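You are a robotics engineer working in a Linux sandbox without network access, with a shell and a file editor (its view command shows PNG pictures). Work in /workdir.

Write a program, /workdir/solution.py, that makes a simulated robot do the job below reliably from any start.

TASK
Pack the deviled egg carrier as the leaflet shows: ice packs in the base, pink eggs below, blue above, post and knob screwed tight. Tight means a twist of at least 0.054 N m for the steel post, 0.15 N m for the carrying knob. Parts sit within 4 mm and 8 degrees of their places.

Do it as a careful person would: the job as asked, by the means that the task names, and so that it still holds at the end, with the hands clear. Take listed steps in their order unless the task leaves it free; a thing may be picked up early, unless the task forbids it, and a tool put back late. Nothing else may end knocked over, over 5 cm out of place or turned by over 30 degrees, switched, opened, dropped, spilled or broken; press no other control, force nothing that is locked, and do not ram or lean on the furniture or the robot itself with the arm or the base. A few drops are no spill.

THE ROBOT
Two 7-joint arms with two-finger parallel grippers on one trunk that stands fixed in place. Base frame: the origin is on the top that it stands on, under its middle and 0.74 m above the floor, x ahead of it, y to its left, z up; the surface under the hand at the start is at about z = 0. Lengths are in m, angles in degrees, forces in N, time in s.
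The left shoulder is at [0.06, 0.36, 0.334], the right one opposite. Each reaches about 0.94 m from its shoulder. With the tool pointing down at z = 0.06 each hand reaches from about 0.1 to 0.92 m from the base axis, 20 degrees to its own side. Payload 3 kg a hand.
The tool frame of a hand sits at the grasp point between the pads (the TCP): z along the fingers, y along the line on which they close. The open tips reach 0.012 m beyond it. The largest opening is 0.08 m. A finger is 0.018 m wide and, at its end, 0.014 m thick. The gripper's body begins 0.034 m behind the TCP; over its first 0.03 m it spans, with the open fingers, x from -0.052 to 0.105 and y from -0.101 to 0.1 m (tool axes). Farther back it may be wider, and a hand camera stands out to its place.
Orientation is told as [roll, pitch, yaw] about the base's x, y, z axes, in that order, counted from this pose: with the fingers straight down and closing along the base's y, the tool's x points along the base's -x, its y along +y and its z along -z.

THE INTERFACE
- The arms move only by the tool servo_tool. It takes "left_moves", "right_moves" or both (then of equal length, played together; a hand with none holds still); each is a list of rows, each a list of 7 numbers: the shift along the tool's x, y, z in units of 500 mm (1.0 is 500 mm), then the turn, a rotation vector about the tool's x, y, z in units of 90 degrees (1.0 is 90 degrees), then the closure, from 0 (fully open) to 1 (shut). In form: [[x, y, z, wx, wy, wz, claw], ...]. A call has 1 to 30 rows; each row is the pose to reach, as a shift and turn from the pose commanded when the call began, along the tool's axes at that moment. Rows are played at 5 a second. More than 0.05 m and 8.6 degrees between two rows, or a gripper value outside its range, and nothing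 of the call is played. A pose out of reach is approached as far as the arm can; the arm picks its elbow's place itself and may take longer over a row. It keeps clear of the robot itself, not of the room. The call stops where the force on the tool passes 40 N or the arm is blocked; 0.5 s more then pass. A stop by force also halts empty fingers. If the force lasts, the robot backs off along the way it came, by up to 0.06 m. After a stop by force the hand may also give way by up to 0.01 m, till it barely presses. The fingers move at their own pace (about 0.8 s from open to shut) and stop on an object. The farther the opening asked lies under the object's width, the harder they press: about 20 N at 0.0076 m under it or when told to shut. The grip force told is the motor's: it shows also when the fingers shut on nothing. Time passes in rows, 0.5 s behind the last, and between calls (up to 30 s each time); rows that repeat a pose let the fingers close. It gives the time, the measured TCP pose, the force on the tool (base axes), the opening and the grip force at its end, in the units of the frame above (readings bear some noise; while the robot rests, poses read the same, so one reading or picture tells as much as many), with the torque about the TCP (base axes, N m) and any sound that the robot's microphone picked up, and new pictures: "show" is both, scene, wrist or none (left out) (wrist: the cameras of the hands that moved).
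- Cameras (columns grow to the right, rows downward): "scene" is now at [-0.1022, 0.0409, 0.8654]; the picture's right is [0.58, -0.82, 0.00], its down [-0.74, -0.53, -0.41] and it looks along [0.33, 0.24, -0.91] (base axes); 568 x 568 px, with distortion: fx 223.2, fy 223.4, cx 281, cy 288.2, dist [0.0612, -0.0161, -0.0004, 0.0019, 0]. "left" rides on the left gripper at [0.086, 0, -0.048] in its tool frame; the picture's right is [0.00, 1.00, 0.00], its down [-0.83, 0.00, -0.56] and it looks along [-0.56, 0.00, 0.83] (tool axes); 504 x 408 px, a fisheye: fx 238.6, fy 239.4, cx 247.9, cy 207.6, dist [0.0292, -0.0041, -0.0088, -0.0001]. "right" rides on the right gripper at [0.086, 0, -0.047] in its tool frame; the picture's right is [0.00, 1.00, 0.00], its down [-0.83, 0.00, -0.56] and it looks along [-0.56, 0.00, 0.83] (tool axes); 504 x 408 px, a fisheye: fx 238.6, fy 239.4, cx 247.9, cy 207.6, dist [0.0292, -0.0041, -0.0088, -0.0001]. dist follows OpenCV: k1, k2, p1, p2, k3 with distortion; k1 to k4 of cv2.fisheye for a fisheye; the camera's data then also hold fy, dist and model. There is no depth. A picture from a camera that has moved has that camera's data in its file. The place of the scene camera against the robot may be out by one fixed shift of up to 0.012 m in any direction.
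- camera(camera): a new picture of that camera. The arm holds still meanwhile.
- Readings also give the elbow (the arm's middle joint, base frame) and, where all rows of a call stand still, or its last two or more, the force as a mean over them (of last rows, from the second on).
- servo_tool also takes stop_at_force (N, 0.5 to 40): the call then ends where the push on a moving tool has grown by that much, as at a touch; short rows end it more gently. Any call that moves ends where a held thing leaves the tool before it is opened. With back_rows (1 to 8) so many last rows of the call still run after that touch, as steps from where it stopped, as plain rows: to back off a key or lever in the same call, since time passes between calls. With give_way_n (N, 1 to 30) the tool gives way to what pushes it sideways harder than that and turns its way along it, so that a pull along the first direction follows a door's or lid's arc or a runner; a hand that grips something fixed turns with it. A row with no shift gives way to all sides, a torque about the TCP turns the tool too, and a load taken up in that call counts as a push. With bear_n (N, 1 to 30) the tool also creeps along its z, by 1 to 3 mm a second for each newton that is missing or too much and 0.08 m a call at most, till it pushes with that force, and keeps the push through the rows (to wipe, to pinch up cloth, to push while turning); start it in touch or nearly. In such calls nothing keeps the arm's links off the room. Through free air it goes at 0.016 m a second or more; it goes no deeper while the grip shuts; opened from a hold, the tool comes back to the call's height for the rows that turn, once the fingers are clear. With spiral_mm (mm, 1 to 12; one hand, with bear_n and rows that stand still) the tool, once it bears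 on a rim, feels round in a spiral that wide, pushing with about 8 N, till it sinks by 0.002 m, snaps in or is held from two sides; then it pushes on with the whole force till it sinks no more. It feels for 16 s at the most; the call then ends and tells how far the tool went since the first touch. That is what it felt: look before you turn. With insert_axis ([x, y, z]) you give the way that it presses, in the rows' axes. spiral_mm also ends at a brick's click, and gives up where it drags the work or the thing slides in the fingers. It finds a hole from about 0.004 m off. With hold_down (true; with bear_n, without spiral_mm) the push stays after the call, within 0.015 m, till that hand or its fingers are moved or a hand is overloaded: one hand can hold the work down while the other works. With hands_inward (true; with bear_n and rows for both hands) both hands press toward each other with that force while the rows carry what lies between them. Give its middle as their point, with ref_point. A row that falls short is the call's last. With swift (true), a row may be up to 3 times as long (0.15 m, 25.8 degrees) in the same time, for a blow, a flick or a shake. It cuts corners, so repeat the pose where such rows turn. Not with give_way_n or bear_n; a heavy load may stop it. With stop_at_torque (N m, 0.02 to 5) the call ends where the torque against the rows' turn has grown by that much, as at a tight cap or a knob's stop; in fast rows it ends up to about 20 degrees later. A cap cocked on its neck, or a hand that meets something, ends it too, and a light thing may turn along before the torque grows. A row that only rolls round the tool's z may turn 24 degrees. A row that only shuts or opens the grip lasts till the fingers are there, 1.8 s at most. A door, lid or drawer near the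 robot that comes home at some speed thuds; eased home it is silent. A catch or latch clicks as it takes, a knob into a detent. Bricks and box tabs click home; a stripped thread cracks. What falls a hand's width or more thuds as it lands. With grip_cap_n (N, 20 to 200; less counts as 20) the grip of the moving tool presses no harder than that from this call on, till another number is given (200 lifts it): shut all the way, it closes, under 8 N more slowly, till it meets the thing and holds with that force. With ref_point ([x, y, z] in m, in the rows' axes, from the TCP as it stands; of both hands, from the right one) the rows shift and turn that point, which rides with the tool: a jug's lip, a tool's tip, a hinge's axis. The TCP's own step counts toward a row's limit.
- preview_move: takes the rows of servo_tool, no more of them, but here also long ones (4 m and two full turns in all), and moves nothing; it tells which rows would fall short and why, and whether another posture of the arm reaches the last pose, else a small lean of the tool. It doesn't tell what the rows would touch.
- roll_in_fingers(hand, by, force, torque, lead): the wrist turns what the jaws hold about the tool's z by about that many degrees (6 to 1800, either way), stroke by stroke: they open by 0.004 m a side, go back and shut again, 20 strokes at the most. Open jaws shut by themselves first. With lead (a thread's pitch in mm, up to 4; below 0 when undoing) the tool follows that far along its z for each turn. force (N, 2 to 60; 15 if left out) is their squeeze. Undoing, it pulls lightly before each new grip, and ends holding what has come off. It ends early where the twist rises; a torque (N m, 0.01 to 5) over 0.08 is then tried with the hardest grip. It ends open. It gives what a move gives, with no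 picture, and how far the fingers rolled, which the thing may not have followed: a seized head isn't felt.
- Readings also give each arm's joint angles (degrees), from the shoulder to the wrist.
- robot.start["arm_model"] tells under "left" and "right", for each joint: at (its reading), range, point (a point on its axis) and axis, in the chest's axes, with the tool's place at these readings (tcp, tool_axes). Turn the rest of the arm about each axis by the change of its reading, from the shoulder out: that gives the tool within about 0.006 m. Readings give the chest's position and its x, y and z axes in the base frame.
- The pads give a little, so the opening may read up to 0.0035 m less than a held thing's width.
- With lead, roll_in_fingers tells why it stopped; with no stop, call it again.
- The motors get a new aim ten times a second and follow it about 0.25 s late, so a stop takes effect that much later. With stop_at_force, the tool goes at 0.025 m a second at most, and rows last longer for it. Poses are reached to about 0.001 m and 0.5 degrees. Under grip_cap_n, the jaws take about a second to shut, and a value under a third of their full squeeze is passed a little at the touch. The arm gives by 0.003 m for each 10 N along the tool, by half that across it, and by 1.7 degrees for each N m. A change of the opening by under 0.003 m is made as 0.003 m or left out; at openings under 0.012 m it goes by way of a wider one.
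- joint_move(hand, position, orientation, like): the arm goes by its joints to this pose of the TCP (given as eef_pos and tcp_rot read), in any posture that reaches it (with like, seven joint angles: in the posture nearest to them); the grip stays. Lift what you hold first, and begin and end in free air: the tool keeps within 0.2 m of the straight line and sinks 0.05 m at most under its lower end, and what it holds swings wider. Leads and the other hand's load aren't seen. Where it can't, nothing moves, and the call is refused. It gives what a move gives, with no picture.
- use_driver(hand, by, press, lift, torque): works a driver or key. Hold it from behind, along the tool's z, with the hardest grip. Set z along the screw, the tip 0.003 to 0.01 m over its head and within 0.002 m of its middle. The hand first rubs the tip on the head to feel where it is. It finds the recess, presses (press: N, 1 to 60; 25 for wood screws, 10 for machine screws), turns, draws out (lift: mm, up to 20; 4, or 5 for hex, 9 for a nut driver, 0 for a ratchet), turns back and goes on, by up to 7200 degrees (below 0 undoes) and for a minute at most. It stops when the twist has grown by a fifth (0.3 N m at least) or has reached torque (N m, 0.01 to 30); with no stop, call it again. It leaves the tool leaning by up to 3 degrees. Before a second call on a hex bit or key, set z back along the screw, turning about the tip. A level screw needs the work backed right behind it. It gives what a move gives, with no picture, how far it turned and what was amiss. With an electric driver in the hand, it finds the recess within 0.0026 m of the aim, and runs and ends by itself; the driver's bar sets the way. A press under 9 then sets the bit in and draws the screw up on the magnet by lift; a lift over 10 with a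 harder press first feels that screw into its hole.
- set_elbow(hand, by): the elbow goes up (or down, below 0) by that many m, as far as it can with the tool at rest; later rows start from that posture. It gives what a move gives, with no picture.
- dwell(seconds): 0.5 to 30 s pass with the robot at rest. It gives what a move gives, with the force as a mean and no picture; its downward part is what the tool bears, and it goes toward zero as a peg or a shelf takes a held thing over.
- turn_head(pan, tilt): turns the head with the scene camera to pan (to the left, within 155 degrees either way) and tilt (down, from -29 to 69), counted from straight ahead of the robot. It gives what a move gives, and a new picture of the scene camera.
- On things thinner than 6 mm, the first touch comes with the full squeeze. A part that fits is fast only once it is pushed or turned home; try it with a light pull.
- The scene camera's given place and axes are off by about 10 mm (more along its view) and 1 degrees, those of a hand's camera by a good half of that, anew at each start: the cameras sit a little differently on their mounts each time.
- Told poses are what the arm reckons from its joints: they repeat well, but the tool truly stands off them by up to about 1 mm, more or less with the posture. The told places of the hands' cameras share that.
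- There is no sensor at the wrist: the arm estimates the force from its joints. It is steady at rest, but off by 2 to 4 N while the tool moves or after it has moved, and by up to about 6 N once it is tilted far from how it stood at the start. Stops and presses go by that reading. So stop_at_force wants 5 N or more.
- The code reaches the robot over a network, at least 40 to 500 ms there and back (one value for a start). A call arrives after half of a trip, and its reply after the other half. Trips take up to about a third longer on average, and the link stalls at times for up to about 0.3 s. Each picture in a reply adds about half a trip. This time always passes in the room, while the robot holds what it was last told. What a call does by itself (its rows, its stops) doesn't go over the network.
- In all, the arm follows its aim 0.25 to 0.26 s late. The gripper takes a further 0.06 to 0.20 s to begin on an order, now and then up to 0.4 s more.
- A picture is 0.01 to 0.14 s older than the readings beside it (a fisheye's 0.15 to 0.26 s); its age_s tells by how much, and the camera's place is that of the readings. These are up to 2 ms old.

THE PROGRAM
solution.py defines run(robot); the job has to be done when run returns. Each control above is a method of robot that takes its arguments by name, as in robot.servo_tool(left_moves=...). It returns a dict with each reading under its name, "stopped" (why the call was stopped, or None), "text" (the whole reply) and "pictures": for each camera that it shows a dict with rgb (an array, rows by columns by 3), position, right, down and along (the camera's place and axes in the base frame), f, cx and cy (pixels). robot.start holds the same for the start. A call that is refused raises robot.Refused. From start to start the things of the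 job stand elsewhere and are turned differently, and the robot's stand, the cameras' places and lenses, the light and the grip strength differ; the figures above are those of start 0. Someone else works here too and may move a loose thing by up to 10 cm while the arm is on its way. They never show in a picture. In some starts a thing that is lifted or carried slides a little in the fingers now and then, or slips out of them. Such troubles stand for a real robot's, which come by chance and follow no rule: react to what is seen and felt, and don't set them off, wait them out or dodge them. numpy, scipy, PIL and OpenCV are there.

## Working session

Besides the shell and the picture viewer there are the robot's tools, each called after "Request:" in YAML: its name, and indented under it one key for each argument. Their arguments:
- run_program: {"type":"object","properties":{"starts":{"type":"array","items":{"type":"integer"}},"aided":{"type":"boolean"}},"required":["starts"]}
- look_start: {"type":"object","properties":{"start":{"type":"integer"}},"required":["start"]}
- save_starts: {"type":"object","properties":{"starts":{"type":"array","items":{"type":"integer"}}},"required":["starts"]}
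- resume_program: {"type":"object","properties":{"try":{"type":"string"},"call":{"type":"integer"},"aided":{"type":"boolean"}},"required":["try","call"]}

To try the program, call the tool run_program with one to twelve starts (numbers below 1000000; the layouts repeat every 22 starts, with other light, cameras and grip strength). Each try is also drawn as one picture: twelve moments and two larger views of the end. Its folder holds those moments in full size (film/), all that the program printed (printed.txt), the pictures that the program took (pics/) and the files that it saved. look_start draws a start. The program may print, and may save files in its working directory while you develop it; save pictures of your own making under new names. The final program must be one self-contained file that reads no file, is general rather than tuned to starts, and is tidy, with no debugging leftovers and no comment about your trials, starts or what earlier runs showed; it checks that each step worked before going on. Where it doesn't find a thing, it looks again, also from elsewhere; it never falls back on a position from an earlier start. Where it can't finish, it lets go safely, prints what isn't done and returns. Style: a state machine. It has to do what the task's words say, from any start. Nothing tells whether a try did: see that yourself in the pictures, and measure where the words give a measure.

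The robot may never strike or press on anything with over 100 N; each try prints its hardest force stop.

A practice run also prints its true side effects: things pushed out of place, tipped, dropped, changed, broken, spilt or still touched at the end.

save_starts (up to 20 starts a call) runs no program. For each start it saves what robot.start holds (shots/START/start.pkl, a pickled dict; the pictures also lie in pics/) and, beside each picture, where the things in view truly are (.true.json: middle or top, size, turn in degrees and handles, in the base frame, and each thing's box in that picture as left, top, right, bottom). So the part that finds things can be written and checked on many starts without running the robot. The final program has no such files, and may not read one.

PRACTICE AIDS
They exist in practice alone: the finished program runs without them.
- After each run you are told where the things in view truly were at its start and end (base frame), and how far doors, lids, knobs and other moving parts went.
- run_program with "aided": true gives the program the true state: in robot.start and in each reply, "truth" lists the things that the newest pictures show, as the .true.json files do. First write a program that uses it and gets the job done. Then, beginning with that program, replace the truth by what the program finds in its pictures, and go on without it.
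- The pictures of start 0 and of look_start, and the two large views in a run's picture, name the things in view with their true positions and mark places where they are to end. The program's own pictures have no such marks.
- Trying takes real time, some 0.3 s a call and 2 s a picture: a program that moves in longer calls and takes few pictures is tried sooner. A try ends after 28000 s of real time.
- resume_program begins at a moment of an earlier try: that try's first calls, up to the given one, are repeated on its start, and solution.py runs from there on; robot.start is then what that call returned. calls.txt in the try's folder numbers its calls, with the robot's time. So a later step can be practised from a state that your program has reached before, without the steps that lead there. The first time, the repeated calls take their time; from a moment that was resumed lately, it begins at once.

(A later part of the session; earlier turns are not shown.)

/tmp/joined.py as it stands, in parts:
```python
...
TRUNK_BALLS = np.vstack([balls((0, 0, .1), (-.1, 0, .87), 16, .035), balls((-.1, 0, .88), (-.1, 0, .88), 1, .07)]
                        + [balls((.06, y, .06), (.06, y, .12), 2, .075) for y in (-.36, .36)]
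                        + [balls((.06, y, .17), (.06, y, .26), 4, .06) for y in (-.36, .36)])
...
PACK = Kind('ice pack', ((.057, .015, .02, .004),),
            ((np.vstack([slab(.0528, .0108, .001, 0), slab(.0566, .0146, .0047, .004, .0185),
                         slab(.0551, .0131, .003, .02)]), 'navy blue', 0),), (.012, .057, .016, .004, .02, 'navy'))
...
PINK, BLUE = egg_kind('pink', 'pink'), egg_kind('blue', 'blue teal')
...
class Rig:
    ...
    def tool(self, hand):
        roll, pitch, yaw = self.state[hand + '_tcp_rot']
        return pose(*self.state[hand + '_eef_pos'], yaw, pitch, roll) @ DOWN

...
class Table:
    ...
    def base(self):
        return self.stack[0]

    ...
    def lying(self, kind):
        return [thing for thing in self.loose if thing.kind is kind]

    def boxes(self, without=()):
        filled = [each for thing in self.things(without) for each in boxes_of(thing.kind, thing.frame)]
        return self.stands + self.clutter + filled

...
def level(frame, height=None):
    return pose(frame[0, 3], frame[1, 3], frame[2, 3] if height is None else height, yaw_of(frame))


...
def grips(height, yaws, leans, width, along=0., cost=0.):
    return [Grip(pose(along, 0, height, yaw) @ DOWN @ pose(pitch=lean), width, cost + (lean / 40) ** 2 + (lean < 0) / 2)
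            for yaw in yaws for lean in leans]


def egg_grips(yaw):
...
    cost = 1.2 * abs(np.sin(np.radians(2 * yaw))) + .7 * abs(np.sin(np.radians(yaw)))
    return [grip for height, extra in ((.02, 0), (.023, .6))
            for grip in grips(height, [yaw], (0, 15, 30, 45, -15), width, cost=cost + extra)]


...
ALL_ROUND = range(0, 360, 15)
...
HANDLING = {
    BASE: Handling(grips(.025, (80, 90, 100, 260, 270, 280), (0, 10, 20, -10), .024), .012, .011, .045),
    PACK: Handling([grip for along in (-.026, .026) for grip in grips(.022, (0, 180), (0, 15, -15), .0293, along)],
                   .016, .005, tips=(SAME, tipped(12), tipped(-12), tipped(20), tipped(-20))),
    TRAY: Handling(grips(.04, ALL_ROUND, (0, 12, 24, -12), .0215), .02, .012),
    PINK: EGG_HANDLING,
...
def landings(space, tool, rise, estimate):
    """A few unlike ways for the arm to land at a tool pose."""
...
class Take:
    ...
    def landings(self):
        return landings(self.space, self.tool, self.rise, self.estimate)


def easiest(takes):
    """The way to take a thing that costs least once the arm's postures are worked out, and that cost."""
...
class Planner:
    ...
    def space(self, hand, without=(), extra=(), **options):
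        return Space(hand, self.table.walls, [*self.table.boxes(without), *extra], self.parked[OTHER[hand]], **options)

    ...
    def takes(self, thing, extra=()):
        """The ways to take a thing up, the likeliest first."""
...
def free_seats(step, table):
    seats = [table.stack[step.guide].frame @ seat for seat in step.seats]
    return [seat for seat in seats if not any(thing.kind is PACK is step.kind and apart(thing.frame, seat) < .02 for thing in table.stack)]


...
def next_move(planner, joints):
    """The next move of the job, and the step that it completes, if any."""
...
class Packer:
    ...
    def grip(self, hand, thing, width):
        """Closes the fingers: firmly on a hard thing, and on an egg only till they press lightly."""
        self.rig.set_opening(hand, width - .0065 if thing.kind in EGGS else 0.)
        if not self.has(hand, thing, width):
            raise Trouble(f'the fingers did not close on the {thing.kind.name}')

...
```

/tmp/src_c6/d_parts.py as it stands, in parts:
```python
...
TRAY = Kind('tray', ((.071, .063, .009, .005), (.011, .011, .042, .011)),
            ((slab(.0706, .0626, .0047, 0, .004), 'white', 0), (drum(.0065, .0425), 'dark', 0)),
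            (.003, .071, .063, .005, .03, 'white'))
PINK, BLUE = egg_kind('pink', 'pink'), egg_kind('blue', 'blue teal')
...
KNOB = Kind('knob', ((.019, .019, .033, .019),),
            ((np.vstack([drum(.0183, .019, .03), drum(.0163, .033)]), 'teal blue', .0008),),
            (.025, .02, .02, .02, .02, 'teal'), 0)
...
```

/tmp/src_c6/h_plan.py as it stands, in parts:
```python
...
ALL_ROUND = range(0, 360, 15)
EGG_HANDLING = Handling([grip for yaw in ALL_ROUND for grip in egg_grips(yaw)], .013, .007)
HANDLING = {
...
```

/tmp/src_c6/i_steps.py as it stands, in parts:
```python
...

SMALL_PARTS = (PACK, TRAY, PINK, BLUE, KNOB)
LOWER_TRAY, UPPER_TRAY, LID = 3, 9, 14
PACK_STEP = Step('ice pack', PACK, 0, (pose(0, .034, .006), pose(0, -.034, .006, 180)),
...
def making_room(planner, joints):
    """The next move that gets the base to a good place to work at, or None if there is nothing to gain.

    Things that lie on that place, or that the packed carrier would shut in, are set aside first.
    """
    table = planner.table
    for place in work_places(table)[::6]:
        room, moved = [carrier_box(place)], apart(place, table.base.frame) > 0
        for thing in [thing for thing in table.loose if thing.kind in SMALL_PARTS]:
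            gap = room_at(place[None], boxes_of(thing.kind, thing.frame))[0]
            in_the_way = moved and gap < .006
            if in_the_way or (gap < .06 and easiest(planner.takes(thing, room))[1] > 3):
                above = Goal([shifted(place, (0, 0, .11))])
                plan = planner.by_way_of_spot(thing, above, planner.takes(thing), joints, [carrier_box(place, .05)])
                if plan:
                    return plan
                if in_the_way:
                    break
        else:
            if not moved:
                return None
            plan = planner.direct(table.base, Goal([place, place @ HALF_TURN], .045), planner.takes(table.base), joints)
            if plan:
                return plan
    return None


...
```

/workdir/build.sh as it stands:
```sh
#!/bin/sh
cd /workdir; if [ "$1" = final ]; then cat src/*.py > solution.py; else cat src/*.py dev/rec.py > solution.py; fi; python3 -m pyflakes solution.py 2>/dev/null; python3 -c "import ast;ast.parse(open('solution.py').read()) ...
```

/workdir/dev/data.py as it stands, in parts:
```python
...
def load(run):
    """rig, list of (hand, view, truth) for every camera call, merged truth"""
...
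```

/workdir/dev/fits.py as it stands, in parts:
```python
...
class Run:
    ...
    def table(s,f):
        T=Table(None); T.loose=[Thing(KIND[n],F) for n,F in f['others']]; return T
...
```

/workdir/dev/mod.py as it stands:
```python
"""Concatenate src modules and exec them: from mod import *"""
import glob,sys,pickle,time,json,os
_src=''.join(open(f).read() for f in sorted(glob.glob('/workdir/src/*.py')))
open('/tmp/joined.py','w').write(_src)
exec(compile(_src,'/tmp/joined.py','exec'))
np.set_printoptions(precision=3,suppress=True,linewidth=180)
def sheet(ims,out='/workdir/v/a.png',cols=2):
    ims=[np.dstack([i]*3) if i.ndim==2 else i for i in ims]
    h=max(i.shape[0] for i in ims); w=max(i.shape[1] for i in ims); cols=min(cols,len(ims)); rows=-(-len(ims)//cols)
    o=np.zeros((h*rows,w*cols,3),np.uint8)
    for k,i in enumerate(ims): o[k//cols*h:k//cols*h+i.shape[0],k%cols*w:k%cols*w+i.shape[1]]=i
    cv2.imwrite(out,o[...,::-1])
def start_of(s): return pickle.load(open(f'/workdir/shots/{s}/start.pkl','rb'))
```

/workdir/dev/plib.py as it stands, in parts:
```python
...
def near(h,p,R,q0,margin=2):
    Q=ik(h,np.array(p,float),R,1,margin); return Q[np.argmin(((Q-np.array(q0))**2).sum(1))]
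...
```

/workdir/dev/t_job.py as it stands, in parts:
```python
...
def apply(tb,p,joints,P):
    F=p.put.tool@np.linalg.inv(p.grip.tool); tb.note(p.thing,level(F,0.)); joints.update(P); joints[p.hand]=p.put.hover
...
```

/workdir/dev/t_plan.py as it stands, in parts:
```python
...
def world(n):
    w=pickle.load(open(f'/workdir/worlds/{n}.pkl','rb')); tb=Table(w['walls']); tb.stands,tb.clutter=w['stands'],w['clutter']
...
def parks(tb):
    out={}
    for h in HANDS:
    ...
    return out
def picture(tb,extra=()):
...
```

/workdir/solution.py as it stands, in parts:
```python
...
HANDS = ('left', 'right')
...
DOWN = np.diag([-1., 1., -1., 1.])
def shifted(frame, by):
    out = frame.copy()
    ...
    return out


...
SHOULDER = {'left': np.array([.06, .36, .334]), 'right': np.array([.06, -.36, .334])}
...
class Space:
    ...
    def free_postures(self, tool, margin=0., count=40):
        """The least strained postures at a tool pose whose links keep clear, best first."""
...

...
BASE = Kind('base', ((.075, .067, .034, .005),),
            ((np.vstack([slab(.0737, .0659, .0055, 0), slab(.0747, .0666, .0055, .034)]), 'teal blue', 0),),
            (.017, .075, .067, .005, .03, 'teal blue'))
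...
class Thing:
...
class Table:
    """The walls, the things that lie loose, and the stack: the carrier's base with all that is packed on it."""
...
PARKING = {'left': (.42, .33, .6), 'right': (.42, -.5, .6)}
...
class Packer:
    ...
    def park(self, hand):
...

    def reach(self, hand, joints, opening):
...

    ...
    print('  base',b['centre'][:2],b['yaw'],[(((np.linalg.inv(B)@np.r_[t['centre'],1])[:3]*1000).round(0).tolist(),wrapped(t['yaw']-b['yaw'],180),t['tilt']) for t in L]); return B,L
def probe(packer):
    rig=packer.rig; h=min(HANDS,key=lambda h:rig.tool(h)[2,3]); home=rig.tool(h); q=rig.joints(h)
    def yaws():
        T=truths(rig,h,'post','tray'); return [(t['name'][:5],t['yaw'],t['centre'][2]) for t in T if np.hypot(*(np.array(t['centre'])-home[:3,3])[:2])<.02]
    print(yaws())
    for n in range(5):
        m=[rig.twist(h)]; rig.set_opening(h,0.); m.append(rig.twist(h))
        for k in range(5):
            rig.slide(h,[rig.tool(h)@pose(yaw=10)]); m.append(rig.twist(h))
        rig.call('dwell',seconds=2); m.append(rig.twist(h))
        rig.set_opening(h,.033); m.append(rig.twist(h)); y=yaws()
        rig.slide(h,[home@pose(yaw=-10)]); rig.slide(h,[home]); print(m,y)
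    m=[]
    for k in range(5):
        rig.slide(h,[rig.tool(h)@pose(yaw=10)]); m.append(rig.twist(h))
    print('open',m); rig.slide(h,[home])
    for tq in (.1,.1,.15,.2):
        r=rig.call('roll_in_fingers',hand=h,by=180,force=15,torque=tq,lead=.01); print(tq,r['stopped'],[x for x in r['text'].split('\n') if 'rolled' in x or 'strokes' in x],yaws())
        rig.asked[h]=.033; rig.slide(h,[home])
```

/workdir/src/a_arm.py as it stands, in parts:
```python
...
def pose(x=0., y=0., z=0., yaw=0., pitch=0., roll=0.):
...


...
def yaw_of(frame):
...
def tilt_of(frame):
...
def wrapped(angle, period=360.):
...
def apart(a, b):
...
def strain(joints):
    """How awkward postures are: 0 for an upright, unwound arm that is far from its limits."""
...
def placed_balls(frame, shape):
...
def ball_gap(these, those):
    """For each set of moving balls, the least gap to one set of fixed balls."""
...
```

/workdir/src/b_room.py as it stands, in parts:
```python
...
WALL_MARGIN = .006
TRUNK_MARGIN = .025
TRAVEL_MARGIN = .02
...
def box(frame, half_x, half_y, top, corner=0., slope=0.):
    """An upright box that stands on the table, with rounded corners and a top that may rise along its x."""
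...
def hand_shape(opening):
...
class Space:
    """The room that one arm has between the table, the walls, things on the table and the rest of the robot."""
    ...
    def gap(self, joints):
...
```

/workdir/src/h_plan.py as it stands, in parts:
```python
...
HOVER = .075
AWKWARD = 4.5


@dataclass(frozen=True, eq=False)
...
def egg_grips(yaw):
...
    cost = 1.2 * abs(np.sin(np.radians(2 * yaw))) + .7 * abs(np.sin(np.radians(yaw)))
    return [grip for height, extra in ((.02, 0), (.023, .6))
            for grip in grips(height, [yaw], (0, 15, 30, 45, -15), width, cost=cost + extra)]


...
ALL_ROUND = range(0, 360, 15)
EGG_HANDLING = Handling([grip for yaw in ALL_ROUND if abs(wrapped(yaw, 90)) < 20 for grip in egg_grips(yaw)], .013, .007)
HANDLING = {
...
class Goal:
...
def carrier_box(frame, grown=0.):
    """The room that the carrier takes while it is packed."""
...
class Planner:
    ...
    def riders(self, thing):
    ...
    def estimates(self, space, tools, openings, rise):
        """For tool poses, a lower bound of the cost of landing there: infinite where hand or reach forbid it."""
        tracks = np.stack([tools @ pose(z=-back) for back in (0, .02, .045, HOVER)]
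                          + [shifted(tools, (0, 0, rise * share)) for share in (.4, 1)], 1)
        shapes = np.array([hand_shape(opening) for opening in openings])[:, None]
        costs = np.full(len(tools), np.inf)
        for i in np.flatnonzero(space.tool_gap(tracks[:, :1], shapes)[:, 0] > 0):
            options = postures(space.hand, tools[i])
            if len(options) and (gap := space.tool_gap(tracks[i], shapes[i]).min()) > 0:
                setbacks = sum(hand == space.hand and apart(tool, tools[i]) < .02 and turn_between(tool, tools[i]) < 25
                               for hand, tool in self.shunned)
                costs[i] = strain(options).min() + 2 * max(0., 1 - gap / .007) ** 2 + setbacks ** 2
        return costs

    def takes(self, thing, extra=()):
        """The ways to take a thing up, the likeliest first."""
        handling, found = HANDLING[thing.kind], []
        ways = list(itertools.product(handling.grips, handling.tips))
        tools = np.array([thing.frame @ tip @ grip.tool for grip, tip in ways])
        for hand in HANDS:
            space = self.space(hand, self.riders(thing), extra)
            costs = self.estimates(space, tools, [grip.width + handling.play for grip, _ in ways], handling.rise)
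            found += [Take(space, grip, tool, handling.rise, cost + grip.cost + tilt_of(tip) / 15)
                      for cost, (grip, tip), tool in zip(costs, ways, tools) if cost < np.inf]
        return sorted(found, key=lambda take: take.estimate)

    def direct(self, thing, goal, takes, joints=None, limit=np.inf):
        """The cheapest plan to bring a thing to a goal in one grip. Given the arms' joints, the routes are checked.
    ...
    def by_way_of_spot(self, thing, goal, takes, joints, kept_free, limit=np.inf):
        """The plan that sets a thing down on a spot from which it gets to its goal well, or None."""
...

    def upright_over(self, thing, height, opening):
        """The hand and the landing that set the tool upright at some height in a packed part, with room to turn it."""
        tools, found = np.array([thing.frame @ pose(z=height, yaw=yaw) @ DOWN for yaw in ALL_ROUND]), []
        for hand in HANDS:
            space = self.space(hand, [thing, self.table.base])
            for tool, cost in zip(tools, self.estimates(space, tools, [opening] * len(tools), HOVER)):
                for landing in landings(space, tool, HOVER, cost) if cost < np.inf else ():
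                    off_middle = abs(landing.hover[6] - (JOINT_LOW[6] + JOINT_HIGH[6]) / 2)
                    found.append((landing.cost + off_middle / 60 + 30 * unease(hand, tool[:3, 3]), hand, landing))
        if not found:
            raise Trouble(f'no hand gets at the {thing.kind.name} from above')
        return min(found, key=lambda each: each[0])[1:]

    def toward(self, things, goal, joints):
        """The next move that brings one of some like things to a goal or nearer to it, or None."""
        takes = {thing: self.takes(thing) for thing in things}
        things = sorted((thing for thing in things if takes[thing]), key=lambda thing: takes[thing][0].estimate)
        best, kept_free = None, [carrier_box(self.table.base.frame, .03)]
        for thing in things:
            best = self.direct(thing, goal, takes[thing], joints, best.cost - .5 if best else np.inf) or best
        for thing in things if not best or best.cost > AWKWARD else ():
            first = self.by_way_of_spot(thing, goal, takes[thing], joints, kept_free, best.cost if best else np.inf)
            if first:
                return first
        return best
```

```bash
cd /workdir && export OMP_NUM_THREADS=1 && cat > /tmp/t1.py <<'E'
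import sys; sys.path.insert(0,'/workdir/dev')
from t_job import *
import mod
def stuck(n):
    tb=world(n); P=parks(tb); pl=Planner(tb,P); joints=dict(P)
    while True:
        p,step=next_move(pl,joints)
        if p is None: break
        apply(tb,p,joints,P)
        if step:
            p.thing.frame=min(free_seats(step,tb),key=lambda F:apart(F,p.thing.frame)); tb.loose.remove(p.thing); tb.stack.append(p.thing)
    print(n,'walls',tb.walls,'base',tb.base.frame[:2,3])
    for egg in tb.lying(PINK):
        print('  egg',egg.frame[:3,3],round(yaw_of(egg.frame)))
        for m in (.025,.02,.015,0):
            mod.TRUNK_MARGIN=m
            for allr in (0,1):
                H=HANDLING[PINK]; keep=list(H.grips)
                if allr: H.grips[:]=[g for y in ALL_ROUND for g in egg_grips(y)]
                T=pl.takes(egg); t,c=easiest(T); H.grips[:]=keep
                print('     margin',m,'all yaws' if allr else 'axes    ',len(T),round(c,1),t and (t.space.hand,round(tilt_of(t.tool)),round(t.grip.width,4)))
        mod.TRUNK_MARGIN=.025
    return picture(tb)
sheet([stuck(n) for n in (2,10,13,20)],cols=4)
E
python3 /tmp/t1.py
```

```text
2 walls [0.723 0.915] base [0.41 0.45]
  egg [0.162 0.439 0.   ] 87
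     margin 0.025 axes     0 inf None
     margin 0.025 all yaws 0 inf None
     margin 0.02 axes     0 inf None
     margin 0.02 all yaws 0 inf None
     margin 0.015 axes     4 4.1 ('left', 45, np.float64(0.0537))
     margin 0.015 all yaws 6 4.1 ('left', 45, np.float64(0.0537))
     margin 0 axes     16 3.8 ('left', 15, np.float64(0.0537))
     margin 0 all yaws 24 3.8 ('left', 15, np.float64(0.0537))
10 walls [0.723 0.915] base [0.41 0.45]
  egg [0.154 0.453 0.   ] 177
     margin 0.025 axes     0 inf None
     margin 0.025 all yaws 0 inf None
     margin 0.02 axes     4 3.9 ('left', 45, np.float64(0.041))
     margin 0.02 all yaws 4 3.9 ('left', 45, np.float64(0.041))
     margin 0.015 axes     6 3.4 ('left', 45, np.float64(0.041))
     margin 0.015 all yaws 18 3.4 ('left', 45, np.float64(0.041))
     margin 0 axes     14 3.4 ('left', 45, np.float64(0.041))
     margin 0 all yaws 30 3.4 ('left', 45, np.float64(0.041))
13 walls [0.726 0.615] base [0.33 0.12]
  egg [0.168 0.419 0.   ] 53
     margin 0.025 axes     0 inf None
     margin 0.025 all yaws 0 inf None
     margin 0.02 axes     0 inf None
     margin 0.02 all yaws 0 inf None
     margin 0.015 axes     0 inf None
     margin 0.015 all yaws 0 inf None
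     margin 0 axes     11 4.9 ('right', 45, np.float64(0.0529))
     margin 0 all yaws 22 4.4 ('left', 45, np.float64(0.0445))
20 walls [0.723 1.014] base [0.36 0.56]
  egg [0.112 0.483 0.   ] -1
     margin 0.025 axes     0 inf None
     margin 0.025 all yaws 0 inf None
     margin 0.02 axes     1 6.6 ('left', 45, np.float64(0.0529))
     margin 0.02 all yaws 2 6.6 ('left', 45, np.float64(0.0529))
     margin 0.015 axes     7 5.4 ('left', 15, np.float64(0.0537))
     margin 0.015 all yaws 13 4.6 ('left', 45, np.float64(0.0508))
     margin 0 axes     13 4.7 ('left', 15, np.float64(0.0537))
     margin 0 all yaws 23 4.4 ('left', 45, np.float64(0.0508))
```

```bash
cd /workdir && export OMP_NUM_THREADS=1 && cut -c1-200 dev/qlib.py | head -40; cat > /tmp/t2.py <<'E'
import sys; sys.path.insert(0,'/workdir/dev')
from t_job import *
import mod
mod.TRUNK_MARGIN=-.004
w2=world(2); out=[]
for n,xy in ((2,(.162,.439)),(10,(.154,.453)),(13,(.168,.419)),(20,(.112,.483))):
    tb=world(n); P=parks(tb); pl=Planner(tb,P)
    egg=min(tb.lying(PINK),key=lambda e:np.hypot(*(e.frame[:2,3]-xy)))
    tb.loose=[egg]; tb.stack=[]; R=[]
    for t in pl.takes(egg):
        if t.landings and t.grip.tool[2,3]<.021:
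            L=t.landings[0]; shape=hand_shape(t.grip.width+.013)
            g=min(ball_gap(placed_balls(t.tool@pose(z=-b),shape),TRUNK_BALLS) for b in (0,.02,.045,.075))
            sp=Space(t.space.hand,w2.walls,w2.boxes())
            R.append((g,t.space.hand,L.hover,t.tool,L.cost,t.grip.width,sp.gap(L.hover)))
    R.sort(key=lambda r:-r[0])
    for r in R: print(n,r[1],'gap %.3f cost %.1f w %.3f lean %d yaw %d free %.3f'%(r[0],r[4],r[5],tilt_of(r[3]),yaw_of(r[3]),r[6]),r[2].round())
    out+=[(n,r[1],r[2].round(1).tolist(),r[3].round(5).tolist()) for r in R if r[6]>.002]
print(len(out)); pickle.dump((out,w2.walls.tolist(),np.array(w2.boxes()).round(4).tolist()),open('/tmp/near.pkl','wb'))
E
python3 /tmp/t2.py
```

```text
def st(rig,h,tag=''):
    s=rig.state; print(tag,round(s['time']),np.round(np.array(s[h+'_eef_pos'])*1000,1).tolist(),'F',s[h+'_ft_force'],f"w{s[h+'_gripper_width']*1000:.1f} g{s[h+'_grip_force']}",(s['stopped'] or '')[:60
def truths(rig,h,*names):
    T=rig.call('camera',camera=h)['truth']; return [t for t in T if any(n in t['name'] for n in names)]
def tp(t): return pose(*t['centre'][:2],t['foot_top_z'][0],t['yaw'])
def rel(rig,h,name):
    T=truths(rig,h,'base',name); b=[t for t in T if 'base' in t['name']][0]; B=tp(b)
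    L=[t for t in T if name in t['name'] and np.hypot(*(np.array(t['centre'])-b['centre'])[:2])<.08]
    print('  base',b['centre'][:2],b['yaw'],[(((np.linalg.inv(B)@np.r_[t['centre'],1])[:3]*1000).round(0).tolist(),wrapped(t['yaw']-b['yaw'],180),t['tilt']) for t in L]); return B,L
2 left gap 0.020 cost 3.8 w 0.054 lean 44 yaw 177 free 0.031 [ 84.  49. -74. 164.  43.  68. -50.]
2 left gap 0.017 cost 4.3 w 0.053 lean 44 yaw -167 free 0.028 [ 59.  20. -73. 165.  16.  57. -23.]
2 left gap 0.016 cost 4.6 w 0.053 lean 14 yaw 12 free 0.038 [-61.  11.  40. 162. 159. -26.  12.]
2 left gap 0.012 cost 3.8 w 0.054 lean 14 yaw -2 free 0.037 [-44.   9.  29. 163. 159. -25.   3.]
10 left gap 0.025 cost 3.4 w 0.041 lean 44 yaw 177 free 0.035 [ 83.  55. -74. 164.  47.  70. -56.]
10 left gap 0.021 cost 3.8 w 0.042 lean 44 yaw -167 free 0.032 [ 64.  32. -75. 164.  28.  60. -35.]
10 left gap 0.020 cost 4.0 w 0.042 lean 14 yaw 12 free 0.040 [-61.  10.  36. 162. 158. -26.   8.]
10 left gap 0.004 cost 3.1 w 0.041 lean 14 yaw -2 free 0.028 [-41.   8.  21. 163. 159. -25.  -2.]
10 left gap 0.003 cost 3.0 w 0.041 lean 14 yaw 177 free 0.027 [ -41.    8.   21.  163.  159.  -25. -182.]
13 right gap 0.015 cost 4.0 w 0.053 lean 44 yaw 158 free 0.026 [47. 72. 40. 63.  8. 56. 80.]
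20 left gap 0.024 cost 6.1 w 0.053 lean 44 yaw -75 free 0.034 [-35.   6. -50. 165.  21.  57.  -1.]
20 left gap 0.021 cost 3.5 w 0.054 lean 44 yaw -90 free 0.029 [-36.   7. -41. 164.  14.  57.  -2.]
20 left gap 0.021 cost 5.3 w 0.053 lean 14 yaw 74 free 0.024 [ -18.   17.  -60.  161. -152.  -29.  -32.]
20 left gap 0.020 cost 4.8 w 0.054 lean 14 yaw 89 free 0.032 [ -34.   13.  -49.  161. -154.  -28.  -19.]
20 left gap 0.020 cost 6.1 w 0.053 lean 14 yaw 104 free 0.040 [ -58.   10.  -30.  162. -159.  -26.   -4.]
20 left gap 0.020 cost 3.9 w 0.053 lean 44 yaw -105 free 0.029 [-35.   7. -34. 163.   8.  57.  -3.]
16
```

```bash
cd /workdir && export OMP_NUM_THREADS=1 && python3 - <<'E'
import pickle
out,walls,boxes=pickle.load(open('/tmp/near.pkl','rb'))
open('dev/q9.py','w').write(f'NEAR={out!r}\nWALLS={walls!r}\nBOXES={boxes!r}\n'+'''
def probe(packer):
    global TRUNK_MARGIN
    TRUNK_MARGIN=0.
    rig=packer.rig; packer.table=Table(np.array(WALLS)); packer.table.clutter=BOXES; packer.table.stack=[Thing(BASE,pose(.3,.44))]
    for h in HANDS: packer.parked[h]=Space(h,packer.table.walls,[]).free_postures(pose(*PARKING[h])@DOWN,.01)[0]
    for k,(n,h,q,T) in enumerate(NEAR):
        T=np.array(T)
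        try: packer.reach(h,np.array(q),.06)
        except Trouble as e: print(n,k,'TROUBLE',str(e)[:60]); continue
        way=np.r_[(SHOULDER[h]*(1,1,0)+(0,.72*(h=='right'),0)-T[:3,3])[:2],0]; way/=np.linalg.norm(way)
        goals=[T@pose(z=-b) for b in (.06,.045,.03,.015,0)]+[shifted(T,way*.001*i) for i in range(1,26)]
        rows=rig.rows(h,goals,.04); r=rig.robot.preview_move(**{h+'_moves':rows})
        gaps=[ball_gap(placed_balls(g,hand_shape(.06)),TRUNK_BALLS) for g in goals]
        print(n,k,(np.array(gaps)[[0,2,4,9,14,19,24,29]]*1000).round().astype(int).tolist(),r['text'][:420 if k==0 else 130].replace('\\n',' | '))
    for h in HANDS: packer.park(h)
''')
E
./build.sh; cat dev/qlib.py dev/q9.py >> solution.py
```

```text
1997 solution.py
```

Request:
run_program:
  starts: [2]
  aided: true

```text
start 2: the program ran to its end; ended at 99 s after 63 calls; force stops 0; side effects: none; picture: runs/041_start2/film.png
truly, at the start (base frame, m): carrier base middle [0.301, 0.44, 0.017], turned -91.0 degrees; ice pack middle [0.419, 0.423, 0.01], turned -95.0 degrees; ice pack middle [0.472, 0.421, 0.01], turned -91.0 degrees; egg tray middle [0.262, 0.26, 0.021], turned -77.0 degrees; pink deviled egg middle [0.162, 0.439, 0.016], turned 90.0 degrees; pink deviled egg middle [0.173, 0.528, 0.016], turned 75.0 degrees; pink deviled egg middle [0.521, 0.769, 0.016], turned 178.0 degrees; pink deviled egg middle [0.468, 0.667, 0.026], turned -164.0 degrees; egg tray middle [0.421, 0.267, 0.021], turned -90.0 degrees; blue deviled egg middle [0.087, 0.586, 0.016], turned -25.0 degrees; blue deviled egg middle [0.244, 0.655, 0.026], turned -43.0 degrees; blue deviled egg middle [0.294, 0.787, 0.016], turned -104.0 degrees; blue deviled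 egg middle [0.392, 0.572, 0.026], turned 45.0 degrees; clear cover middle [0.467, 0.051, 0.054], turned 119.0 degrees; steel post middle [0.245, 0.06, 0.066], turned -76.0 degrees; carrying knob middle [0.118, 0.176, 0.017], turned 164.0 degrees
truly, at the end (base frame, m): carrier base middle [0.301, 0.44, 0.017], turned -91.0 degrees; ice pack middle [0.419, 0.423, 0.01], turned -95.0 degrees; ice pack middle [0.472, 0.421, 0.01], turned -91.0 degrees; egg tray middle [0.262, 0.26, 0.021], turned -77.0 degrees; pink deviled egg middle [0.094, 0.487, 0.016], turned 90.0 degrees; pink deviled egg middle [0.173, 0.528, 0.016], turned 75.0 degrees; pink deviled egg middle [0.521, 0.769, 0.016], turned 178.0 degrees; pink deviled egg middle [0.468, 0.667, 0.026], turned -164.0 degrees; egg tray middle [0.421, 0.267, 0.021], turned -90.0 degrees; blue deviled egg middle [0.087, 0.586, 0.016], turned -25.0 degrees; blue deviled egg middle [0.244, 0.655, 0.026], turned -43.0 degrees; blue deviled egg middle [0.294, 0.787, 0.016], turned -104.0 degrees; blue deviled egg middle [0.392, 0.572, 0.026], turned 45.0 degrees; clear cover middle [0.467, 0.051, 0.054], turned 119.0 degrees; steel post middle [0.245, 0.06, 0.066], turned -76.0 degrees; carrying knob middle [0.118, 0.176, 0.017], turned 164.0 degrees
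] left hand would fall short: row 5, 6, 7, 8, 9, 10, 11, 12, 13, 14, 15, 16, 17, 18, 19, 20, 21, 22, 23, 24, 25, 26, 27, 28, 29, 30 
2 2 [29, 20, 16, 11, 6, 1, -4, -8] left hand would fall short: row 3, 4, 5, 6, 7, 8, 9, 10, 11, 12, 13, 14, 15, 16, 17, 18, 19, 20, 21, 22, 23, 24, 25, 26, 27, 28, 2
2 3 [26, 16, 12, 8, 4, 0, -3, -7] left hand would fall short: row 3, 4, 5, 6, 7, 8, 9, 10, 11, 12, 13, 14, 15, 16, 17, 18, 19, 20, 21, 22, 23, 24, 25, 26, 27, 28, 2
10 4 [58, 40, 25, 20, 15, 11, 6, 1] left hand would fall short: row 10, 11, 12, 13, 14, 15, 16, 17, 18, 19, 20, 21, 22, 23, 24, 25, 26, 27, 28, 29, 30 (row 10: the ar
10 5 [67, 43, 21, 17, 12, 7, 2, -3] left hand would fall short: row 11, 12, 13, 14, 15, 16, 17, 18, 19, 20, 21, 22, 23, 24, 25, 26, 27, 28, 29, 30 (row 11: the arm wo
10 6 [32, 24, 20, 15, 10, 5, 1, -4] left hand would fall short: row 4, 5, 6, 7, 8, 9, 10, 11, 12, 13, 14, 15, 16, 17, 18, 19, 20, 21, 22, 23, 24, 25, 26, 27, 28, 29, 
10 7 [19, 9, 4, 0, -4, -7, -10, -14] left hand would fall short: row 1, 2, 3, 4, 5, 6, 7, 8, 9, 10, 11, 12, 13, 14, 15, 16, 17, 18, 19, 20, 21, 22, 23, 24, 25, 26, 27,
10 8 [17, 6, 3, -1, -5, -9, -13, -17] left hand would fall short: row 1, 2, 3, 4, 5, 6, 7, 8, 9, 10, 11, 12, 13, 14, 15, 16, 17, 18, 19, 20, 21, 22, 23, 24, 25, 26, 27,
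13 9 [47, 30, 15, 12, 8, 3, -2, -7] right hand would fall short: row 3, 4, 5, 6, 7, 8, 9, 10, 11, 12, 13, 14, 15, 16, 17, 18, 19, 20, 21, 22, 23, 24, 25, 26, 27, 28, 
20 10 [67, 44, 24, 19, 14, 9, 5, 0] left hand would fall short: row 16, 17, 18, 19, 20, 21, 22, 23, 24, 25, 26, 27, 28, 29, 30 (row 16: the arm would meet the robot's
20 11 [70, 45, 21, 16, 11, 6, 1, -3] left hand would fall short: row 14, 15, 16, 17, 18, 19, 20, 21, 22, 23, 24, 25, 26, 27, 28, 29, 30 (row 14: the arm would meet the
20 12 [35, 26, 21, 16, 11, 6, 1, -4] left hand would fall short: row 10, 11, 12, 13, 14, 15, 16, 17, 18, 19, 20, 21, 22, 23, 24, 25, 26, 27, 28, 29, 30 (row 10: the ar
20 13 [34, 25, 20, 16, 11, 6, 1, -4] left hand would fall short: row 5, 6, 7, 8, 9, 10, 11, 12, 13, 14, 15, 16, 17, 18, 19, 20, 21, 22, 23, 24, 25, 26, 27, 28, 29, 30 
20 14 [34, 24, 20, 16, 12, 8, 3, -2] left hand would fall short: row 8, 9, 10, 11, 12, 13, 14, 15, 16, 17, 18, 19, 20, 21, 22, 23, 24, 25, 26, 27, 28, 29, 30 (row 8: t
20 15 [71, 45, 20, 15, 10, 5, 0, -5] left hand would fall short: row 15, 16, 17, 18, 19, 20, 21, 22, 23, 24, 25, 26, 27, 28, 29, 30 (row 15: the arm would meet the rob
calls 64 real 109 cpu 4
```

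```bash
cd /workdir && head -c 900 runs/041_start2/printed.txt; echo; python3 - <<'E'
import pickle
L=pickle.load(open('runs/041_start2/log.pkl','rb'))
print([ (i,n,r) for i,(n,k,r) in enumerate(L) if isinstance(r,str)])
E
```

```text
2 0 [60, 40, 20, 15, 10, 5, 0, -4] left hand would fall short: row 9, 10, 11, 12, 13, 14, 15, 16, 17, 18, 19, 20, 21, 22, 23, 24, 25, 26, 27, 28, 29, 30 (row 9: the arm would meet the robot's body; short by 0.003 m and 0.0 degrees; no clear posture reaches the last pose from here)
2 1 [65, 40, 17, 12, 7, 2, -3, -8] left hand would fall short: row 5, 6, 7, 8, 9, 10, 11, 12, 13, 14, 15, 16, 17, 18, 19, 20, 21, 22, 23, 24, 25, 26, 27, 28, 29, 30 
2 2 [29, 20, 16, 11, 6, 1, -4, -8] left hand would fall short: row 3, 4, 5, 6, 7, 8, 9, 10, 11, 12, 13, 14, 15, 16, 17, 18, 19, 20, 21, 22, 23, 24, 25, 26, 27, 28, 2
2 3 [26, 16, 12, 8, 4, 0, -3, -7] left hand would fall short: row 3, 4, 5, 6, 7, 8, 9, 10, 11, 12, 13, 14, 15, 16, 17, 18, 19, 20, 21, 22, 23, 24, 25, 26, 27, 28, 2
10 4 [58, 40, 25, 20, 15, 11, 6, 1] left hand would fall short: row 10, 11, 12, 13, 14, 15, 16, 17, 18, 19, 20, 21, 22, 2
[]
```

```bash
cd /workdir && export OMP_NUM_THREADS=1 && cat > /tmp/t3.py <<'E'
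import sys; sys.path.insert(0,'/workdir/dev')
from t_job import *
import mod
mod.TRUNK_MARGIN=0.
H=HANDLING[PINK]
def eg(yaw):
    width = np.hypot(.0537 * np.sin(np.radians(yaw)), .041 * np.cos(np.radians(yaw)))
    return grips(.021,[yaw],(0,15,30,45,55,62,-15,-30),width)
H.grips[:]=[g for y in ALL_ROUND for g in eg(y)]
for alone in (0,1):
    tb=world(13); P=parks(tb); pl=Planner(tb,P)
    egg=min(tb.lying(PINK),key=lambda e:np.hypot(*(e.frame[:2,3]-(.168,.419))))
    tb.stack=[]; tb.loose=[t for t in tb.loose if t.kind not in (PACK,)]
    if alone: tb.loose=[egg]
    else: print([(t.kind.name,t.frame[:2,3].round(2).tolist()) for t in tb.loose if apart(t.frame,egg.frame)<.25]); sheet([cv2.resize(picture(world(13)),None,fx=2,fy=2)])
    R=[]
    for t in pl.takes(egg):
        g=min(ball_gap(placed_balls(t.tool@pose(z=-b),hand_shape(t.grip.width+.013)),TRUNK_BALLS) for b in (0,.02,.045,.075))
        R.append((g,t))
    for g,t in sorted(R,key=lambda r:-r[0])[:12]:
        print(alone,t.space.hand,'gap %.3f est %.1f w %.3f lean %d yaw %d'%(g,t.estimate,t.grip.width,tilt_of(t.tool),yaw_of(t.tool)),[(round(L.cost,1),L.hover.round().tolist()) for L in t.landings[:1]])
E
python3 /tmp/t3.py
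```

```text
[('pink egg', [0.26, 0.48]), ('pink egg', [0.17, 0.42]), ('pink egg', [0.34, 0.48]), ('blue egg', [0.28, 0.4]), ('blue egg', [0.1, 0.2]), ('board', [0.35, 0.33])]
0 right gap 0.015 est 2.7 w 0.053 lean 44 yaw 158 [(np.float64(3.5), [47.0, 72.0, 40.0, 63.0, 8.0, 56.0, 80.0])]
0 left gap 0.015 est 3.5 w 0.053 lean 44 yaw 158 []
0 left gap 0.014 est 4.0 w 0.051 lean 44 yaw 173 [(np.float64(4.8), [91.0, 51.0, -75.0, 164.0, 45.0, 71.0, -50.0])]
0 left gap 0.011 est 2.4 w 0.045 lean 14 yaw 23 [(np.float64(4.4), [-73.0, 13.0, 54.0, 162.0, 158.0, -27.0, 25.0])]
0 left gap 0.011 est 2.0 w 0.048 lean 44 yaw -171 [(np.float64(3.1), [73.0, 30.0, -75.0, 164.0, 29.0, 61.0, -31.0])]
0 left gap 0.011 est 2.7 w 0.042 lean 14 yaw 38 []
0 left gap 0.011 est 2.3 w 0.048 lean 14 yaw 8 [(np.float64(3.6), [-60.0, 11.0, 46.0, 162.0, 158.0, -26.0, 16.0])]
0 left gap 0.010 est 2.2 w 0.045 lean 44 yaw -156 [(np.float64(3.4), [28.0, 7.0, -51.0, 165.0, 5.0, 56.0, -6.0])]
0 right gap 0.005 est 1.5 w 0.053 lean 29 yaw 158 []
0 left gap 0.005 est 2.6 w 0.053 lean 29 yaw 158 []
1 left gap 0.030 est 2.2 w 0.045 lean 54 yaw -156 [(np.float64(2.6), [-27.0, 14.0, 2.0, 156.0, -2.0, 65.0, 0.0])]
1 left gap 0.030 est 2.3 w 0.048 lean 54 yaw -171 [(np.float64(2.3), [-13.0, 14.0, -3.0, 157.0, -7.0, 64.0, -2.0])]
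1 left gap 0.029 est 3.2 w 0.045 lean 29 yaw 23 []
1 left gap 0.029 est 3.9 w 0.042 lean 29 yaw 38 []
1 left gap 0.028 est 3.1 w 0.048 lean 29 yaw 8 []
1 right gap 0.026 est 1.5 w 0.051 lean 29 yaw -6 []
1 left gap 0.026 est 2.8 w 0.051 lean 29 yaw -6 []
1 left gap 0.025 est 2.4 w 0.051 lean 54 yaw 173 [(np.float64(2.5), [-3.0, 13.0, -4.0, 159.0, -12.0, 63.0, -3.0])]
1 left gap 0.017 est 2.5 w 0.053 lean 54 yaw 158 [(np.float64(2.8), [-1.0, 12.0, 3.0, 161.0, -19.0, 62.0, -2.0])]
1 right gap 0.017 est 2.9 w 0.053 lean 54 yaw 158 [(np.float64(2.9), [44.0, 78.0, 44.0, 59.0, 13.0, 60.0, 74.0])]
1 right gap 0.015 est 1.9 w 0.053 lean 44 yaw 158 [(np.float64(2.7), [47.0, 72.0, 40.0, 63.0, 8.0, 56.0, 80.0])]
1 left gap 0.015 est 2.7 w 0.053 lean 44 yaw 158 []
```

```bash
cd /workdir && python3 - <<'E'
def sub(path, old, new, count=1):
    s=open(path).read(); assert s.count(old)>=1, (path, old); open(path,'w').write(s.replace(old,new,count))
sub('src/b_room.py','TRUNK_MARGIN = .025','TRUNK_MARGIN = .012')
P='src/h_plan.py'
sub(P,'''    cost = 1.2 * abs(np.sin(np.radians(2 * yaw))) + .7 * abs(np.sin(np.radians(yaw)))
''','''    cost = (abs(wrapped(yaw, 90)) / 20) ** 1.5 + .7 * abs(np.sin(np.radians(yaw)))
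''')
sub(P,'(0, 15, 30, 45, -15), width, cost=cost + extra)','(0, 15, 30, 45, 55, -15), width, cost=cost + extra)')
sub(P,'for yaw in ALL_ROUND if abs(wrapped(yaw, 90)) < 20 for grip','for yaw in ALL_ROUND for grip')
sub(P,'''                costs[i] = strain(options).min() + 2 * max(0., 1 - gap / .007) ** 2 + setbacks ** 2
''','''                to_trunk = ball_gap(placed_balls(tracks[i], shapes[i]), TRUNK_BALLS).min()
                costs[i] = (strain(options).min() + 2 * max(0., 1 - gap / .007) ** 2
                            + 20 * max(0., 1 - to_trunk / .03) ** 2 + 2 * setbacks ** 2)
''')
sub(P,'''    def takes(self, thing, extra=()):''','''    def takes(self, thing, extra=(), without=()):''')
sub(P,'''            space = self.space(hand, self.riders(thing), extra)
''','''            space = self.space(hand, [*self.riders(thing), *without], extra)
''')
sub(P,'''    def upright_over(self''','''    def setting_aside(self, thing, place, joints, kept_free=()):
        """The plan that takes a thing to a spot from which it can later be brought to the carrier's place, or None."""
        above = Goal([shifted(place, (0, 0, .11))])
        return self.by_way_of_spot(thing, above, self.takes(thing), joints, [carrier_box(place, .05), *kept_free])

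    def unblocking(self, thing, joints, limit):
        """The plan that sets aside a small part which keeps the hands from taking a thing more cheaply, or None."""
        small = [other for other in self.table.loose if other.kind in SMALL_PARTS and other is not thing]
        take, cost = easiest(self.takes(thing, without=small))
        if cost >= limit:
            return None
        lane = box(level(take.tool @ pose(z=-.1)), .17, .13, .1)
        opening = take.grip.width + HANDLING[thing.kind].play
        for blocker in small:
            space = self.space(take.space.hand, [thing] + [other for other in small if other is not blocker])
            estimate = self.estimates(space, take.tool[None], [opening], take.rise)[0]
            if estimate == np.inf or not landings(space, take.tool, take.rise, estimate):
                plan = self.setting_aside(blocker, self.table.base.frame, joints, [lane])
                if plan:
                    return plan
        return None

    def upright_over(self''')
s=open(P).read()
a=s.index('        takes = {thing: self.takes(thing) for thing in things}')
s=s[:a]+'''        takes = {thing: self.takes(thing) for thing in things}
        at_hand = sorted((thing for thing in things if takes[thing]), key=lambda thing: takes[thing][0].estimate)
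        best, kept_free = None, [carrier_box(self.table.base.frame, .03)]
        for thing in at_hand:
            best = self.direct(thing, goal, takes[thing], joints, best.cost - .5 if best else np.inf) or best
        for thing in at_hand if not best or best.cost > AWKWARD else ():
            first = self.by_way_of_spot(thing, goal, takes[thing], joints, kept_free, best.cost if best else np.inf)
            if first:
                best = first
                break
        for thing in things if not best or best.take.cost > AWKWARD else ():
            first = self.unblocking(thing, joints, best.take.cost - 1.5 if best else np.inf)
            if first:
                return first
        return best
'''
s=s.replace('AWKWARD = 4.5\n','AWKWARD = 4.5\nSMALL_PARTS = (PACK, TRAY, PINK, BLUE, KNOB)\n')
open(P,'w').write(s)
sub('src/i_steps.py','SMALL_PARTS = (PACK, TRAY, PINK, BLUE, KNOB)\n','')
sub('src/i_steps.py','''                above = Goal([shifted(place, (0, 0, .11))])
                plan = planner.by_way_of_spot(thing, above, planner.takes(thing), joints, [carrier_box(place, .05)])
''','''                plan = planner.setting_aside(thing, place, joints)
''')
E
export OMP_NUM_THREADS=1; (python3 dev/t_job.py 0 1 2 3 4 5 6 7 8 9 10 > /tmp/tj1.txt 2>&1 &); python3 dev/t_job.py 11 12 13 14 15 16 17 18 19 20 21 > /tmp/tj2.txt 2>&1; while pgrep -f t_job.py >/dev/null; do sleep 2; done; cat /tmp/tj1.txt /tmp/tj2.txt | cut -c1-250
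```

```text
0 22s/3s 18 L:packf(3.4) *L:b(1.3) *L:base/20(0.5)[0.41 0.45] L:tray/24(4.2) *L:b/54(4.5)
1 23s/4s 17 *R:base(0.3)[0.34 0.13] L:p/29(3.8) L:b/14(3.6) R:b/14(4.0) *L:knob/12(1.5)
2 33s/9s 18 L:pack/12f(4.5) *L:base/19(0.6)[0.41 0.45] *L:p/54(5.3) *R:knob/23(1.3)
3 31s/8s 18 L:pack/15(3.3) L:pack/11f(4.9) *L:b/26(3.3) *L:base/19(0.6)[0.41 0.46] L:p/12(3.2) L:p/44(3.7) *R:tray/24(1.7) L:knobF(3.5)
4 20s/3s 17 L:pack/12f(3.9) *L:base/20(0.6)[0.41 0.45] L:p/52(3.0) *R:knob/12(1.3)
5 18s/2s 16 *R:base(0.1)[0.35 0.14] L:p/54(5.6) L:b/45(3.1)
6 25s/8s 17 *L:base/9(0.5)[0.38 0.54] L:p/44(4.0) *R:tray/12(2.8)
7 26s/3s 18 *R:p/17(2.5) *L:b/44(3.8) *L:knob/12(0.9)
8 19s/4s 17 *R:b/30(1.7) *R:base(0.3)[0.36 0.15] L:p/54(6.3) L:b/21(6.2)
9 23s/5s 17 *L:b/33(1.7) *R:base(0.2)[0.35 0.14] L:b/14(3.6) L:b/45(3.3)
10 24s/5s 18 *L:pack/11(3.6) L:pack/12f(4.2) *L:base/20(0.7)[0.41 0.45] L:p/54(4.7) L:tray/23(4.0) *R:knob/24(3.7)
11 22s/3s 17 L:packf(2.5) L:pack/11(3.6) *L:base/19(0.7)[0.42 0.43] *R:knob/24(1.3)
12 20s/2s 18 *L:b/22(3.9) *R:base/9(2.3)[0.4  0.32] *L:b/44(2.1)
13 25s/4s 19 *R:b/12(2.2) *R:base(0.3)[0.33 0.12] L:p/15(3.1) *L:b/14(3.3) *L:p/54f(7.1) R:b/29(3.5)
14 20s/4s 17 L:pack/19f(3.8) *L:base/19(0.5)[0.42 0.44] L:p/54(5.1) L:b/54(4.1) *R:knob/23(1.5)
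15 20s/3s 17 *L:base/9(0.6)[0.37 0.55] L:p/44(3.7) L:tray/24(4.5) *R:knob/11(0.8)
16 47s/27s 17 L:pack/19f(4.4) *L:base/20(1.7)[0.41 0.45] L:p/44(3.7) *R:tray/24(1.4) L:b/14(3.1)
17 38s/13s 19 *R:b/14(1.6) *L:b/14(2.5) *L:p/45(7.2) L:b/10(3.7) *L:knob/23(1.3)
18 21s/3s 16 *R:base(0.3)[0.36 0.15]
19 21s/3s 17 L:pack(3.0) L:pack/19f(4.4) *L:base/19(1.1)[0.42 0.43] L:tray/24(3.9) *R:knob/24(1.3)
20 26s/5s 20 *L:base/19(1.0)[0.36 0.56] *L:b/30(2.1) *L:p/54(4.5) *R:tray/23(2.4) *R:knob/12(0.7)
21 23s/3s 16 R:b/14(4.3) R:b/44(4.3) *L:knob/23(1.6)
```

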